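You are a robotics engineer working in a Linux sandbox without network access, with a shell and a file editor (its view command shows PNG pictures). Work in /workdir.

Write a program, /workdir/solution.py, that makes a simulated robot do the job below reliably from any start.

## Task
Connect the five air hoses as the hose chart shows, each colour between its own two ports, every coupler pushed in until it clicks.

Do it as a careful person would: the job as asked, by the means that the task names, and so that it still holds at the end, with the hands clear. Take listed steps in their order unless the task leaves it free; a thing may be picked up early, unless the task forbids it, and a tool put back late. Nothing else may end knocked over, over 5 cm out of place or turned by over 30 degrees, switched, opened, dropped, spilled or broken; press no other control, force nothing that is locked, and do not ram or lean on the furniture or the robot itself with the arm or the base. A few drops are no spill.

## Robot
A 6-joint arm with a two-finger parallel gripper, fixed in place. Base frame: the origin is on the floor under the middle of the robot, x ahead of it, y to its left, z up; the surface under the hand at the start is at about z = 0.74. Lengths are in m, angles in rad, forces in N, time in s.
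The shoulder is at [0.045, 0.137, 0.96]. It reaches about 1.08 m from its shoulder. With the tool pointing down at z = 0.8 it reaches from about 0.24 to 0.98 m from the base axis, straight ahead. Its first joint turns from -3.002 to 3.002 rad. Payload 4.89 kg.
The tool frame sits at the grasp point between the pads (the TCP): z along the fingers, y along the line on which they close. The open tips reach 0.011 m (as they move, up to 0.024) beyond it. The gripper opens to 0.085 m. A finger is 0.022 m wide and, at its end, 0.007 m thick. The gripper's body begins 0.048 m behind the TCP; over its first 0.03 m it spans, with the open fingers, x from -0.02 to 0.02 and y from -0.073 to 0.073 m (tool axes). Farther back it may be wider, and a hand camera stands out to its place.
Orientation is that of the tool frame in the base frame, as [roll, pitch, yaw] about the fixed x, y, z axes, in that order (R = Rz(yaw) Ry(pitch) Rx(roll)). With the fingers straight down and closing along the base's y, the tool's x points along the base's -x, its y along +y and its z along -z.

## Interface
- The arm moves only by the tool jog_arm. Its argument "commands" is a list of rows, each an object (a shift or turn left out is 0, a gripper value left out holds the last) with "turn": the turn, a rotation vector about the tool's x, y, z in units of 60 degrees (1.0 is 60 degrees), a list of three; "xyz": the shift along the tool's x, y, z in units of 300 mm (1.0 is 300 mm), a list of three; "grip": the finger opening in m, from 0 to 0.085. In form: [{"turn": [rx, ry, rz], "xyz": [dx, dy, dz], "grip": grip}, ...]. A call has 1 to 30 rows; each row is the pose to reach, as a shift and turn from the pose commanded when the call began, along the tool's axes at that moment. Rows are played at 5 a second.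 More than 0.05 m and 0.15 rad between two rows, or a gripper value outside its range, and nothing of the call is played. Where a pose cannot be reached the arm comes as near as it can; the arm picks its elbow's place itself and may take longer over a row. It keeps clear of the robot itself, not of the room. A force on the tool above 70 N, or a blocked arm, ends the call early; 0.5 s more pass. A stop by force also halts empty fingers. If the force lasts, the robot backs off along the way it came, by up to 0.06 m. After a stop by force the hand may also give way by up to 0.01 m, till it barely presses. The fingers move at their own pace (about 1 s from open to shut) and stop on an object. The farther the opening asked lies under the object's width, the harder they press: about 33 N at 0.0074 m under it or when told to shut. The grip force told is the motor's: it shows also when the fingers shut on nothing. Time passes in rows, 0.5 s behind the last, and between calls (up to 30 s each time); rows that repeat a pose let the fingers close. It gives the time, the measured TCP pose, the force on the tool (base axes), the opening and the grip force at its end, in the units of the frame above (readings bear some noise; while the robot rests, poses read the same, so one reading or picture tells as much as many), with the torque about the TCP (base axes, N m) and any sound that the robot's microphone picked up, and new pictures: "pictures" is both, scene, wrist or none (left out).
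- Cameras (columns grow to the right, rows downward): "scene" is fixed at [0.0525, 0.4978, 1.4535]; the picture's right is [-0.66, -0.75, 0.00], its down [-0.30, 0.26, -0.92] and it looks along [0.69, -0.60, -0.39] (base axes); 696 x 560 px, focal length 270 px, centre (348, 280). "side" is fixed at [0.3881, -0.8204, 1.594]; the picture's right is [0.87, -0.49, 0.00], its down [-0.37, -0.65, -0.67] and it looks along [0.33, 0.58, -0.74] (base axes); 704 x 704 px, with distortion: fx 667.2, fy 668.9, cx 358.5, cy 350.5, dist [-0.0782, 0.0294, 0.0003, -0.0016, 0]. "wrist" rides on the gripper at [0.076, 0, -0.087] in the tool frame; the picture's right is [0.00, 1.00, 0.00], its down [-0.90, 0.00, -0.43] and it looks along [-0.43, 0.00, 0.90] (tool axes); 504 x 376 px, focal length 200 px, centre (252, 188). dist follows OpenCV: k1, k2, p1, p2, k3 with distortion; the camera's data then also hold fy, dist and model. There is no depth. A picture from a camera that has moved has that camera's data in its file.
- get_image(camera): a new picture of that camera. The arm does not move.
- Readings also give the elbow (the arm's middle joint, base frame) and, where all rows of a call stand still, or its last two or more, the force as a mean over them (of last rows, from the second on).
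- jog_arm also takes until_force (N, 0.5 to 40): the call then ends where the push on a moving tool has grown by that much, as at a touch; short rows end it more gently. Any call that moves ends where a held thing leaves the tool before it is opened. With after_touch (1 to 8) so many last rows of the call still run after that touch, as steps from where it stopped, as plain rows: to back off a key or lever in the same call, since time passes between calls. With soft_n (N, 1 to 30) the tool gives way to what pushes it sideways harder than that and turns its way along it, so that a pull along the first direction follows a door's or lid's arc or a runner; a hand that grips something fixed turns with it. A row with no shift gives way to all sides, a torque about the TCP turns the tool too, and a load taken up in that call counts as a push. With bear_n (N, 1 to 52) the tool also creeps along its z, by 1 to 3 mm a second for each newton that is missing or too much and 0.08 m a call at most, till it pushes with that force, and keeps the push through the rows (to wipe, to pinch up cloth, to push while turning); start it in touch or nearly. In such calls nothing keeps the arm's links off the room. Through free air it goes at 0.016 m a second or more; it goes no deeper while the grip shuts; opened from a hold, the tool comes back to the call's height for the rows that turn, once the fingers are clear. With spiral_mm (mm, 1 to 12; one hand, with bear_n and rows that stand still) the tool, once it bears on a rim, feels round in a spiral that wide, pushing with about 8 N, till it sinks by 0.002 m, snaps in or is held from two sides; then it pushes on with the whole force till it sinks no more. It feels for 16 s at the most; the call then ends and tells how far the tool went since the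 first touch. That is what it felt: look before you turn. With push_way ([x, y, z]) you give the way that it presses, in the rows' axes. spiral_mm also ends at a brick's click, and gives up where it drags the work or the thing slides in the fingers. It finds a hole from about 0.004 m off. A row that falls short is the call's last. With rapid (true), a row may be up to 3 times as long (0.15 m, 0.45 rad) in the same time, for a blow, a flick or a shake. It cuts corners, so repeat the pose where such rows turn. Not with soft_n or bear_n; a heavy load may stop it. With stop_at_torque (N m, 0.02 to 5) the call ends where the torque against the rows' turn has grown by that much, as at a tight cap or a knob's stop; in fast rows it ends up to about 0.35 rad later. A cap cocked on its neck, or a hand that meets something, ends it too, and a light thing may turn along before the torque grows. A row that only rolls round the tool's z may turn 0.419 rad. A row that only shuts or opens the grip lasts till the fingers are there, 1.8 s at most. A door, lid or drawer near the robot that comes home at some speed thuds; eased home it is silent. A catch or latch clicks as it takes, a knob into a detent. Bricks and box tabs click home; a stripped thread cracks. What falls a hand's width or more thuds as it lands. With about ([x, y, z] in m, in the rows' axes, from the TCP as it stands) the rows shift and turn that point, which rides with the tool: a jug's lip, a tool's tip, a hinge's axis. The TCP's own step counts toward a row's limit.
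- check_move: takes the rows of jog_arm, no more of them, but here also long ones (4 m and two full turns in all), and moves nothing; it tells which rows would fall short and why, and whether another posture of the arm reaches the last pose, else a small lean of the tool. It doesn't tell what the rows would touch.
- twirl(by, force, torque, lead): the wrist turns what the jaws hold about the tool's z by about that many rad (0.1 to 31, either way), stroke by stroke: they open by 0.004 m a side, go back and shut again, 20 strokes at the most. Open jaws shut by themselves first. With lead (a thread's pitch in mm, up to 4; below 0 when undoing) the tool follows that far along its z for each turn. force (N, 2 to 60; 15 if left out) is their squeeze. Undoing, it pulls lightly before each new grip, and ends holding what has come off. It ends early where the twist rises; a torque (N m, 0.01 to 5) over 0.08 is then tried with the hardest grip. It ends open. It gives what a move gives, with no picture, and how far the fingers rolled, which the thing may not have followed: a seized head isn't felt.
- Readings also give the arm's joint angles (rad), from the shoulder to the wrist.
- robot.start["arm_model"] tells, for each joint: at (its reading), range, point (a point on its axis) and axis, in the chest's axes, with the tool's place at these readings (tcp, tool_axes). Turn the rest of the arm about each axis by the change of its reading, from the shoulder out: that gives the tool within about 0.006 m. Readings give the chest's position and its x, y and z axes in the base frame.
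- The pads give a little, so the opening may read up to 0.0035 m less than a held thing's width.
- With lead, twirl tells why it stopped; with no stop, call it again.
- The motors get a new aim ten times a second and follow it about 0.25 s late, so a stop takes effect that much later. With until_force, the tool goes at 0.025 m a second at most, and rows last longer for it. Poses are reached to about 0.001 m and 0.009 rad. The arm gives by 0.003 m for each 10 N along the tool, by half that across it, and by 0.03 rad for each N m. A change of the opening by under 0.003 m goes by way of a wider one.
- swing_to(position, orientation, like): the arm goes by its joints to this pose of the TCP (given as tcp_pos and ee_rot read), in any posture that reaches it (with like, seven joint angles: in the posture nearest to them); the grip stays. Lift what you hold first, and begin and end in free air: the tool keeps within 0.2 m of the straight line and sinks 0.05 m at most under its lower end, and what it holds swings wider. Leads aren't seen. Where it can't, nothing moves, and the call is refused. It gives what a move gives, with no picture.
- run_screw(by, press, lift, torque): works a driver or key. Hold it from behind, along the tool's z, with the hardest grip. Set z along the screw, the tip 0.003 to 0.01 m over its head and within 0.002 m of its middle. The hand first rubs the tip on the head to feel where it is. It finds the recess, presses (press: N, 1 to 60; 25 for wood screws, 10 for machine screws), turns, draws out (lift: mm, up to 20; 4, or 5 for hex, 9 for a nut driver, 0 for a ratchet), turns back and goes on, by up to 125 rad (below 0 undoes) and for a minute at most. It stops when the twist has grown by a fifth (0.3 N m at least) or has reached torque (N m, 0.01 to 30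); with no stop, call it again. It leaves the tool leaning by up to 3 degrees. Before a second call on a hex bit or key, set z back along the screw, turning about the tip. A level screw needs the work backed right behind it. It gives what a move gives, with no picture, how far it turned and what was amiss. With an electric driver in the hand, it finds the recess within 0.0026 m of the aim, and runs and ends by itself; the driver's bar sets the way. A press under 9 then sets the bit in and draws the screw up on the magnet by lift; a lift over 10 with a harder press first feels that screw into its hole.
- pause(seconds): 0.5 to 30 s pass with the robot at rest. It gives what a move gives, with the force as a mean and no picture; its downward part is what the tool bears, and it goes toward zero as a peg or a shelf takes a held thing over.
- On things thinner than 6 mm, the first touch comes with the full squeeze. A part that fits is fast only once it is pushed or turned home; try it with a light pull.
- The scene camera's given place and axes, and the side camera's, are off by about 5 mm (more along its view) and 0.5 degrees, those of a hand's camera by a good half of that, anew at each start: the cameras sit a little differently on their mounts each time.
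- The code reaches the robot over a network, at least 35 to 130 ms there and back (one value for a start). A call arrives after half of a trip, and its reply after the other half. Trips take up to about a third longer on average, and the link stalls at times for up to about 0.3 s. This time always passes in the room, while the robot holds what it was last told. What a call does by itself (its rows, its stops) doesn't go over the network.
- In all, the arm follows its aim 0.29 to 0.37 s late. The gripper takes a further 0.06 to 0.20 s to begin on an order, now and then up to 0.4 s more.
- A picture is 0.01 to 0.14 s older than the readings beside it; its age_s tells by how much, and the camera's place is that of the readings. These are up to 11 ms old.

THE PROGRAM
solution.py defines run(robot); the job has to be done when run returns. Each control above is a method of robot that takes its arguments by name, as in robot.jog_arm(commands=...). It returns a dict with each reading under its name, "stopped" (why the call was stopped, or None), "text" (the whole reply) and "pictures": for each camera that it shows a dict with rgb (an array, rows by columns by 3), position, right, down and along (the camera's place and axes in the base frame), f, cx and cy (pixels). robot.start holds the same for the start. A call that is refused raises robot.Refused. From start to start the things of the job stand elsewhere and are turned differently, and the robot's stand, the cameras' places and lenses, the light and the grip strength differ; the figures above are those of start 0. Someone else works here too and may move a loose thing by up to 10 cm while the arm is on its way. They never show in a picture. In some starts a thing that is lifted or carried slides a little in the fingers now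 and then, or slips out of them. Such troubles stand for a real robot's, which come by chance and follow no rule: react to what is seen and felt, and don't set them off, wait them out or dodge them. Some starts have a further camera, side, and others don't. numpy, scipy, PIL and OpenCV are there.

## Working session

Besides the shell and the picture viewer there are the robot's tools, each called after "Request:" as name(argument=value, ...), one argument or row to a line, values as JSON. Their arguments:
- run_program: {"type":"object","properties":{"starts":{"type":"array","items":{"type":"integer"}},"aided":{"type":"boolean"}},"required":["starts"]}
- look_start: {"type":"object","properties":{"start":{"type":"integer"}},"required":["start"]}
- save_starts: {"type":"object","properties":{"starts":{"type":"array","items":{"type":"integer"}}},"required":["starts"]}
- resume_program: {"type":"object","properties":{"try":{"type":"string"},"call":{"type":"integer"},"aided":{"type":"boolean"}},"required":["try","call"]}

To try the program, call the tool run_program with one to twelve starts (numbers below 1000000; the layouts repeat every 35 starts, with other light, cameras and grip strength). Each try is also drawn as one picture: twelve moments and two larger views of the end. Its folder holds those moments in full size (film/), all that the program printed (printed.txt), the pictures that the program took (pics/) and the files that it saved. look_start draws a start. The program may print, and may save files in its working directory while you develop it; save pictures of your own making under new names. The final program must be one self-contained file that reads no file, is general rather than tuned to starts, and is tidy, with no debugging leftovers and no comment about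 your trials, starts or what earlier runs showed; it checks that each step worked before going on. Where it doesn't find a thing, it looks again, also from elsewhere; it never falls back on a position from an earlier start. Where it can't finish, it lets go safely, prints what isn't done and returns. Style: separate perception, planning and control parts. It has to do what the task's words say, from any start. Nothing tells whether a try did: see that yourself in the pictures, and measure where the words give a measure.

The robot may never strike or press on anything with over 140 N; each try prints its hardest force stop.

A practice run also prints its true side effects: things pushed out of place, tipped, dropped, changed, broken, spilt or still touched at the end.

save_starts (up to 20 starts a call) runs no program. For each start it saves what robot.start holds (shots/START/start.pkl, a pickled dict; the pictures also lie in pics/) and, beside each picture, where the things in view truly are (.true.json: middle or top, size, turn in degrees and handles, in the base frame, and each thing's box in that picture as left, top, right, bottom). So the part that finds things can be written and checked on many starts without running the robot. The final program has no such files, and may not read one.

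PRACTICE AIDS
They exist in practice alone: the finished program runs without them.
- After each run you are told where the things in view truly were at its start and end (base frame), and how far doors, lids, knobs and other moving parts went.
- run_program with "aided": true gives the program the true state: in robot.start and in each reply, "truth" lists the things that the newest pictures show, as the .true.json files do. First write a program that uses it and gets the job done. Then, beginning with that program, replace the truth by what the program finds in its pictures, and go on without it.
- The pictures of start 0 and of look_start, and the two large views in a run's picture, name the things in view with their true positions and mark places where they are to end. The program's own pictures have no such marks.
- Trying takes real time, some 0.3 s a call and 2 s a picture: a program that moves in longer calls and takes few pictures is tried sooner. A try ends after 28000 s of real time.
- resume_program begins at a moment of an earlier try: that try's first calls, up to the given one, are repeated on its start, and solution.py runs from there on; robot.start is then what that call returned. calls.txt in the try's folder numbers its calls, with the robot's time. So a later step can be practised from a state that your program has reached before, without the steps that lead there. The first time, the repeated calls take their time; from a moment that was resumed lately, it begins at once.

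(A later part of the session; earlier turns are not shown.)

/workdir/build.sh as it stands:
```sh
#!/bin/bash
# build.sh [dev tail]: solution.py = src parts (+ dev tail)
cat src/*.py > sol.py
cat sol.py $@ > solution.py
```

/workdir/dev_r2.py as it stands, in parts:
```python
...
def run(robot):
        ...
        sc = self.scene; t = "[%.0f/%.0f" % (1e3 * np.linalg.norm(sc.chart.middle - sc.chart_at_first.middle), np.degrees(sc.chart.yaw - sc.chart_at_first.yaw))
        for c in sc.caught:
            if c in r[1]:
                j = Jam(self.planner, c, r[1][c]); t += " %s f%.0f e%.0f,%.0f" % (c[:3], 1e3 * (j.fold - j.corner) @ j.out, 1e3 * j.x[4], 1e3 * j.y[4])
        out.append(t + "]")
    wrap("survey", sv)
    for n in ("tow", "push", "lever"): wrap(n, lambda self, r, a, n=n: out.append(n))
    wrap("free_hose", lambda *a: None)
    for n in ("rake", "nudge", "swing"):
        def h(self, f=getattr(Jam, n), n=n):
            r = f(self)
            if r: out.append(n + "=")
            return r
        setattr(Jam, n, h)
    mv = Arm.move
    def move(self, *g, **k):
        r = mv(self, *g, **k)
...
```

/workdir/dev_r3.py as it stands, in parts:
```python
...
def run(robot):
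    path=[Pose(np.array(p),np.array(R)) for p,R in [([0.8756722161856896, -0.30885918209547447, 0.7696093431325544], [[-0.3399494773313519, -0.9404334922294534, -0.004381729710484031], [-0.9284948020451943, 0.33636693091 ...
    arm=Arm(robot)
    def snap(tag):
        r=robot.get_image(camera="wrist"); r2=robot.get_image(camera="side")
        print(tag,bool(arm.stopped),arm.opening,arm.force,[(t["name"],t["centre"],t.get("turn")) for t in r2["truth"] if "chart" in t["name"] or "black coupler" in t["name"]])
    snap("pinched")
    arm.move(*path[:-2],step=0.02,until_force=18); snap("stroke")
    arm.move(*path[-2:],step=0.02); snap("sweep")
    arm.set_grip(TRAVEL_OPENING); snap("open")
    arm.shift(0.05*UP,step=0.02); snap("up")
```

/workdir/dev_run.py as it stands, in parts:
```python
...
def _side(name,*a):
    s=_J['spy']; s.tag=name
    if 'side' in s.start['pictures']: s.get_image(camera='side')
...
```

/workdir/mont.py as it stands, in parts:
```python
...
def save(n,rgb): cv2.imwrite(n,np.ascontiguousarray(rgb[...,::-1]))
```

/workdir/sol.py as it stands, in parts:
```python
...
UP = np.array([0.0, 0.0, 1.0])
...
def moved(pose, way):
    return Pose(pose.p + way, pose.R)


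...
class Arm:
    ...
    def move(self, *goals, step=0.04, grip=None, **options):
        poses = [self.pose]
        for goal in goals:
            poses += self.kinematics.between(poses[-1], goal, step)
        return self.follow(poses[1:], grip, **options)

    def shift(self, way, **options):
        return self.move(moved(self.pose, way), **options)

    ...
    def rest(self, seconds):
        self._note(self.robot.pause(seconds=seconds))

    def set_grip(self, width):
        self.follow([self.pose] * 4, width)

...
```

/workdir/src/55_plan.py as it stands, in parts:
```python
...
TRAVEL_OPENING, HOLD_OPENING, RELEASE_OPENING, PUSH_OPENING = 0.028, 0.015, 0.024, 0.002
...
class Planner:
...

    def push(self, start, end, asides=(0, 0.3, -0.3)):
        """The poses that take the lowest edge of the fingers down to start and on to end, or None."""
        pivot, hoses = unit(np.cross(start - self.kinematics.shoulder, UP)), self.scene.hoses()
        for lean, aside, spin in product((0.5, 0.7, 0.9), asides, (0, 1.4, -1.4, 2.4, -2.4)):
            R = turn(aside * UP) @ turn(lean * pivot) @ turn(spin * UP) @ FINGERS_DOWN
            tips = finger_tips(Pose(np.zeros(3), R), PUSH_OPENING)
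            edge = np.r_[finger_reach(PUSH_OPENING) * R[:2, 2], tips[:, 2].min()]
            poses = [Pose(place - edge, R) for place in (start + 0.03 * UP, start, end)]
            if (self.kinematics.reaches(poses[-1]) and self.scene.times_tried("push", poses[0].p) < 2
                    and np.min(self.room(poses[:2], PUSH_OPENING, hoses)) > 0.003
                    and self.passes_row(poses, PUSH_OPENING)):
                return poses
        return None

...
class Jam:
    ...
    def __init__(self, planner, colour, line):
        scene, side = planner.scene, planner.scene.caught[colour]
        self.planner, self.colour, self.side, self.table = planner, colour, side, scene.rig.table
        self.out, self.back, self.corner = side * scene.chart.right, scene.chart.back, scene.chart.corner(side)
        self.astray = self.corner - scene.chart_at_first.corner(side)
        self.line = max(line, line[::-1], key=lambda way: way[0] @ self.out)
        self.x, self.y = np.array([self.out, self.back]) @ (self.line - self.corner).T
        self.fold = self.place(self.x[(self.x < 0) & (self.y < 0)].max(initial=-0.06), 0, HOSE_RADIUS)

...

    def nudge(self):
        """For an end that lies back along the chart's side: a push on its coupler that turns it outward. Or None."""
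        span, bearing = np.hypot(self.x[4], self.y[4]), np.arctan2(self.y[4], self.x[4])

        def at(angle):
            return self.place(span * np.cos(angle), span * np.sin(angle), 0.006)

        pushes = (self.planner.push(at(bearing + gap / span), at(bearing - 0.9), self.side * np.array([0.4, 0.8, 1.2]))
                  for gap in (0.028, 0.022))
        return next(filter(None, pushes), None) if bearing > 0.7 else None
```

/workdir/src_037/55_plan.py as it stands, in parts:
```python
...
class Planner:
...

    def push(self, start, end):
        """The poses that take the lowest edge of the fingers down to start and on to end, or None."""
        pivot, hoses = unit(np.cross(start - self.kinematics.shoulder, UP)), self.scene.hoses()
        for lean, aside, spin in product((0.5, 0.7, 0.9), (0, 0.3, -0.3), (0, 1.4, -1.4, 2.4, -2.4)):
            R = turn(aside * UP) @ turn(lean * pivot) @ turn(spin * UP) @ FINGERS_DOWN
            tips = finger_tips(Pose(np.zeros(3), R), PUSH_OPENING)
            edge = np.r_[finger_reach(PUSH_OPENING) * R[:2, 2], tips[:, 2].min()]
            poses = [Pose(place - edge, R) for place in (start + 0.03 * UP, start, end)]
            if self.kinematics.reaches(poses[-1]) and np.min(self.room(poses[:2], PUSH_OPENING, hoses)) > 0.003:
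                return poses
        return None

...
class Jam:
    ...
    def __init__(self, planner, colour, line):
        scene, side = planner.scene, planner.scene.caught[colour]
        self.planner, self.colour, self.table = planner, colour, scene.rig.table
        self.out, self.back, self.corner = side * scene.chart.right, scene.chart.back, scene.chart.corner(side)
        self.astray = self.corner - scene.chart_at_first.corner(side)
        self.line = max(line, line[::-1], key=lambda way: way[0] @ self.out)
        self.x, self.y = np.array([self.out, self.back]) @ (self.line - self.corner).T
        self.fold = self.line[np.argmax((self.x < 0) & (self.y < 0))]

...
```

View /workdir/v/a.png

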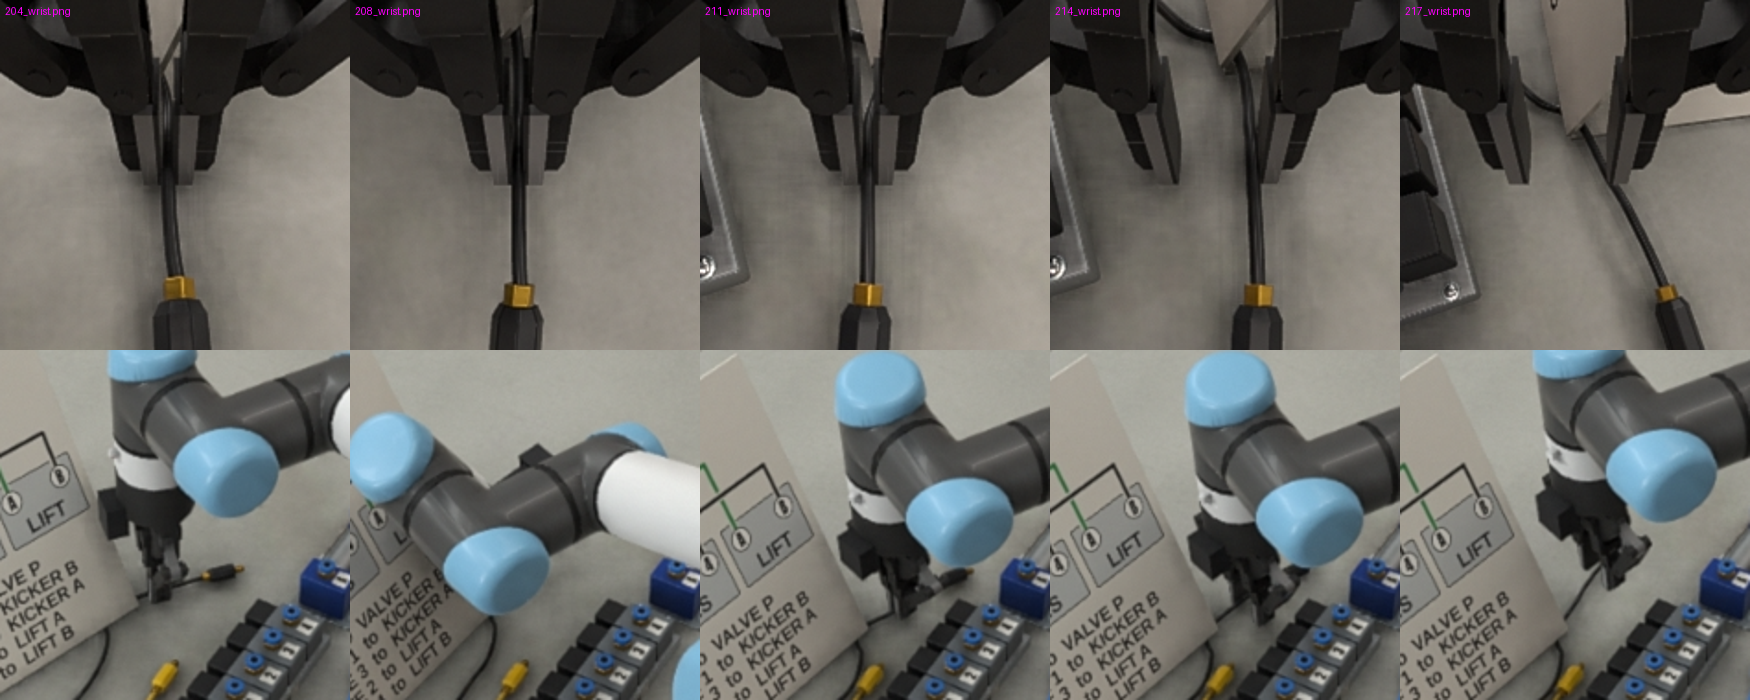

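```bash
cd /workdir && python3 - <<'EOF'
import re
def sub(f,a,b):
    s=open(f).read(); assert s.count(a)==1,(f,a,s.count(a)); open(f,'w').write(s.replace(a,b))
P='src/55_plan.py'
s=open(P).read(); i=s.index('\n    def nudge(self):'); k=s.index('if bearing > 0.7 else None\n')+len('if bearing > 0.7 else None\n'); open(P,'w').write(s[:i]+s[k:])
sub(P,'''    def push(self, start, end, asides=(0, 0.3, -0.3)):''','''    def push(self, start, end):''')
sub(P,'product((0.5, 0.7, 0.9), asides, (0, 1.4','product((0.5, 0.7, 0.9), (0, 0.3, -0.3), (0, 1.4')
sub(P,'self.planner, self.colour, self.side, self.table = planner, colour, side, scene.rig.table','self.planner, self.colour, self.table = planner, colour, scene.rig.table')
s=open('dev_r3.py').read()
s=s[:s.index('    snap("pinched")')]+'''    first=arm.pose
    arm.move(*path[:-2],step=0.02,until_force=18); snap("stroke")
    way=(path[-2].p+0.024*path[-2].R[:,2]-first.p-0.024*first.R[:,2])*[1,1,0]
    arm.move(path[-2],moved(first,way+0.001*UP),step=0.02)
    arm.set_grip(0.012)
    arm.move(moved(first,0.001*UP),step=0.012,until_force=10); snap("slid")
    arm.set_grip(0.0)
    arm.move(*path[:-2],step=0.02,until_force=18); snap("stroke")
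    arm.move(*path[-2:],step=0.02)
    arm.set_grip(TRAVEL_OPENING); snap("open")
    arm.shift(0.05*UP,step=0.02); arm.rest(3); snap("up")
'''
open('dev_r3.py','w').write(s)
EOF
./build.sh dev_r3.py dev_state.py
```

```text
(no output)
```

Request:
resume_program(
  try="037_start1090",
  call=174,
  aided=true,
)

```text
start 1090: the program ran to its end; ended at 312 s after 20 calls; force stops 0; side effects: none; picture: runs/042_start1090/film.png
truly, at the start (base frame, m): blue hose middle [0.626, -0.177, 0.744]; blue coupler middle [0.597, -0.026, 0.747], turned -169.0 degrees; blue coupler middle [0.654, -0.328, 0.747], turned -169.0 degrees; red hose middle [0.821, -0.088, 0.745]; red coupler middle [0.854, 0.117, 0.747], turned 165.0 degrees; red coupler middle [0.785, -0.294, 0.748], turned -101.0 degrees; yellow hose middle [0.803, -0.155, 0.743]; yellow coupler middle [0.809, 0.138, 0.747], turned 175.0 degrees; yellow coupler middle [0.795, -0.449, 0.747], turned 174.0 degrees; green hose middle [0.6, -0.357, 0.744]; green coupler middle [0.549, -0.181, 0.747], turned -164.0 degrees; green coupler middle [0.65, -0.534, 0.747], turned -164.0 degrees; black hose middle [0.932, -0.187, 0.746]; black coupler middle [0.885, 0.005, 0.747], turned 178.0 degrees; black coupler middle [0.992, -0.374, 0.748], turned -76.0 degrees
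truly, at the end (base frame, m): blue hose middle [0.626, -0.177, 0.744]; blue coupler middle [0.597, -0.026, 0.747], turned -169.0 degrees; blue coupler middle [0.654, -0.328, 0.747], turned -169.0 degrees; red hose middle [0.823, 0.065, 0.745]; red coupler middle [0.841, 0.272, 0.747], turned 173.0 degrees; red coupler middle [0.791, -0.141, 0.748], turned -102.0 degrees; yellow hose middle [0.78, 0.068, 0.743]; yellow coupler middle [0.657, 0.313, 0.747], turned -129.0 degrees; yellow coupler middle [0.81, -0.22, 0.747], turned -179.0 degrees; green hose middle [0.6, -0.357, 0.744]; green coupler middle [0.549, -0.181, 0.747], turned -164.0 degrees; green coupler middle [0.65, -0.534, 0.747], turned -164.0 degrees; black hose middle [0.807, -0.217, 0.755]; black coupler middle [0.829, -0.042, 0.747], turned -28.0 degrees; black coupler middle [0.849, -0.395, 0.749], turned 8.0 degrees; hose chart middle [0.943, -0.074, 0.873], turned -95.0 degrees
stroke False 0.0041 [-2.6  1.   6.4] [('black coupler', [0.866, -0.037, 0.748], None), ('black coupler', [0.842, -0.4, 0.784], None), ('hose chart', [0.974, -0.093, 0.873], None)]
slid True 0.0118 [1.6 3.3 4.2] [('black coupler', [0.866, -0.04, 0.747], None), ('black coupler', [0.828, -0.406, 0.748], None), ('hose chart', [0.973, -0.097, 0.873], None)]
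stroke False 0.0043 [-1.6  0.3  7.6] [('black coupler', [0.84, -0.05, 0.747], None), ('black coupler', [0.831, -0.409, 0.783], None), ('hose chart', [0.962, -0.092, 0.873], None)]
open False 0.0286 [0.18 0.03 0.5 ] [('black coupler', [0.828, -0.042, 0.747], None), ('black coupler', [0.823, -0.395, 0.748], None), ('hose chart', [0.943, -0.074, 0.873], None)]
up False 0.0286 [ 0.08 -0.16  0.  ] [('black coupler', [0.829, -0.042, 0.747], None), ('black coupler', [0.849, -0.395, 0.749], None), ('hose chart', [0.943, -0.074, 0.873], None)]
```

```bash
cd /workdir && cat > lv.py <<'EOF'
from PIL import Image, ImageDraw
import glob
d=sorted(glob.glob('runs/*_start1090'))[-1]
o=Image.new('RGB',(1500,600))
for i,f in enumerate(sorted(glob.glob(d+'/pics/*_wrist.png'))[-5:]):
    im=Image.open(f).convert('RGB').rotate(180).crop((152,40,352,240)).resize((300,300),Image.BICUBIC); ImageDraw.Draw(im).text((5,5),f[-13:],fill=(255,0,255)); o.paste(im,(300*i,0))
for i,f in enumerate(sorted(glob.glob(d+'/pics/*_side.png'))[-5:]):
    o.paste(Image.open(f).convert('RGB').crop((240,170,430,360)).resize((300,300),Image.BICUBIC),(300*i,300))
o.save('v/a.png')
EOF
python3 lv.py
```

```text
(no output)
```

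View /workdir/v/a.png

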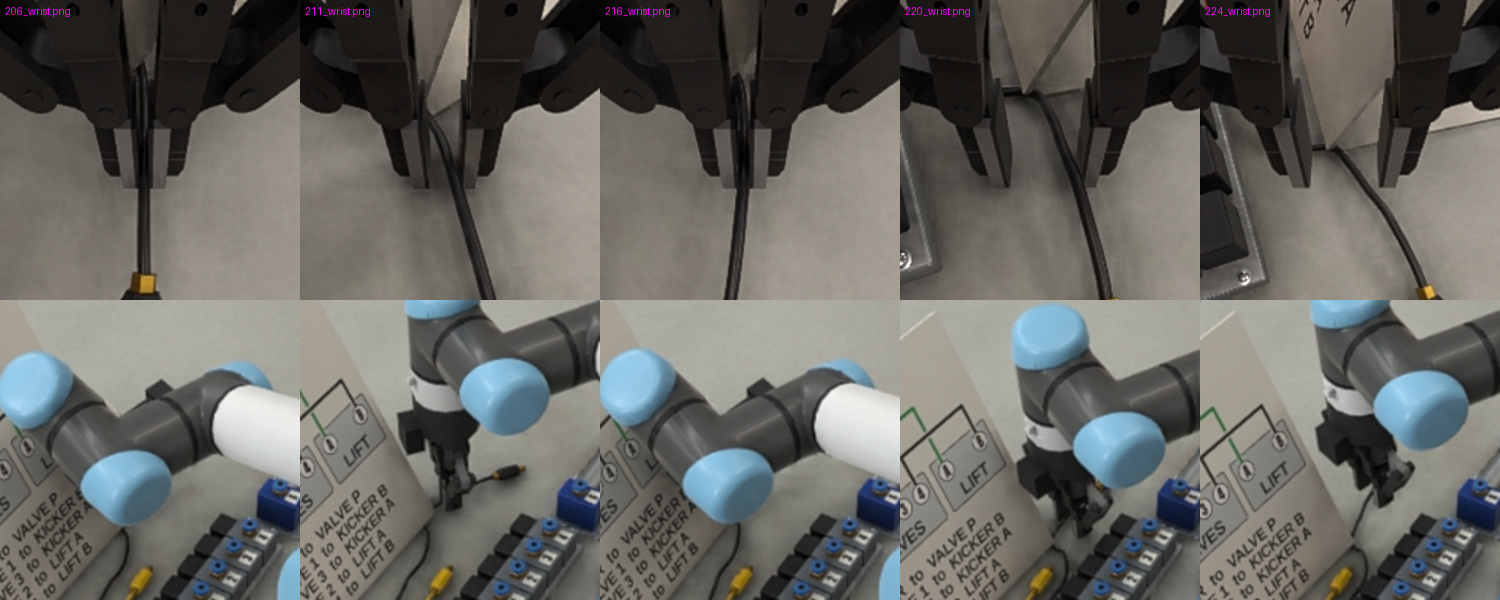

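```bash
cd /workdir && sed -i 's/("rake", "nudge", "swing")/("rake", "swing")/' dev_r2.py && ./build.sh dev_r2.py && python3 -c "import solution" && cat src_037/*.py | diff - sol.py
```

```text
10c10
< from collections import Counter, namedtuple
---
> from collections import Counter, defaultdict, namedtuple
862c862
<         self.tried, self.lying_ends, self.caught = {colour: [] for colour in COLOURS}, {}, {}
---
>         self.tried, self.lying_ends, self.caught = defaultdict(list), {}, {}
865,867c865,867
<     def times_tried(self, colour, place):
<         """How often the hose has been gripped or laid down at that place before."""
<         return sum(np.linalg.norm(place - other) < 0.02 for other in self.tried[colour])
---
>     def times_tried(self, what, place):
>         """How often a hose has been gripped or laid down, or a push begun, at that place before."""
>         return sum(np.linalg.norm(place - other) < 0.02 for other in self.tried[what])
1035a1036,1041
>     def passes_row(self, waypoints, opening):
>         """Whether the hand keeps off the row all the way, on a stroke that is meant to touch other things."""
>         balls = hand_balls(opening)
>         points = np.array([pose.p + balls[:, :3] @ pose.R.T for pose in self.kinematics.along(waypoints, 0.01)])
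>         return (self.scene.rig.distance(points) - balls[:, 3]).min() > 0.006
> 
1283c1289,1291
<             if self.kinematics.reaches(poses[-1]) and np.min(self.room(poses[:2], PUSH_OPENING, hoses)) > 0.003:
---
>             if (self.kinematics.reaches(poses[-1]) and self.scene.times_tried("push", poses[0].p) < 2
>                     and np.min(self.room(poses[:2], PUSH_OPENING, hoses)) > 0.003
>                     and self.passes_row(poses, PUSH_OPENING)):
1423c1431
<         self.fold = self.line[np.argmax((self.x < 0) & (self.y < 0))]
---
>         self.fold = self.place(self.x[(self.x < 0) & (self.y < 0)].max(initial=-0.06), 0, HOSE_RADIUS)
1443c1451
<             if min(map(self.planner.kinematics.slack, path)) > -0.005:
---
>             if min(map(self.planner.kinematics.slack, path)) > -0.005 and self.planner.passes_row(path, 0.005):
1756a1765
>         self.scene.tried["push"].append(poses[0].p)
1773c1782,1783
<         for plan, action in ((jam.lever, self.lever), (jam.swing, self.tow), (jam.rake, self.push)):
---
>         means = (jam.lever, self.lever), (jam.swing, self.tow), (jam.rake, self.push), (jam.nudge, self.push)
>         for plan, action in means:
```

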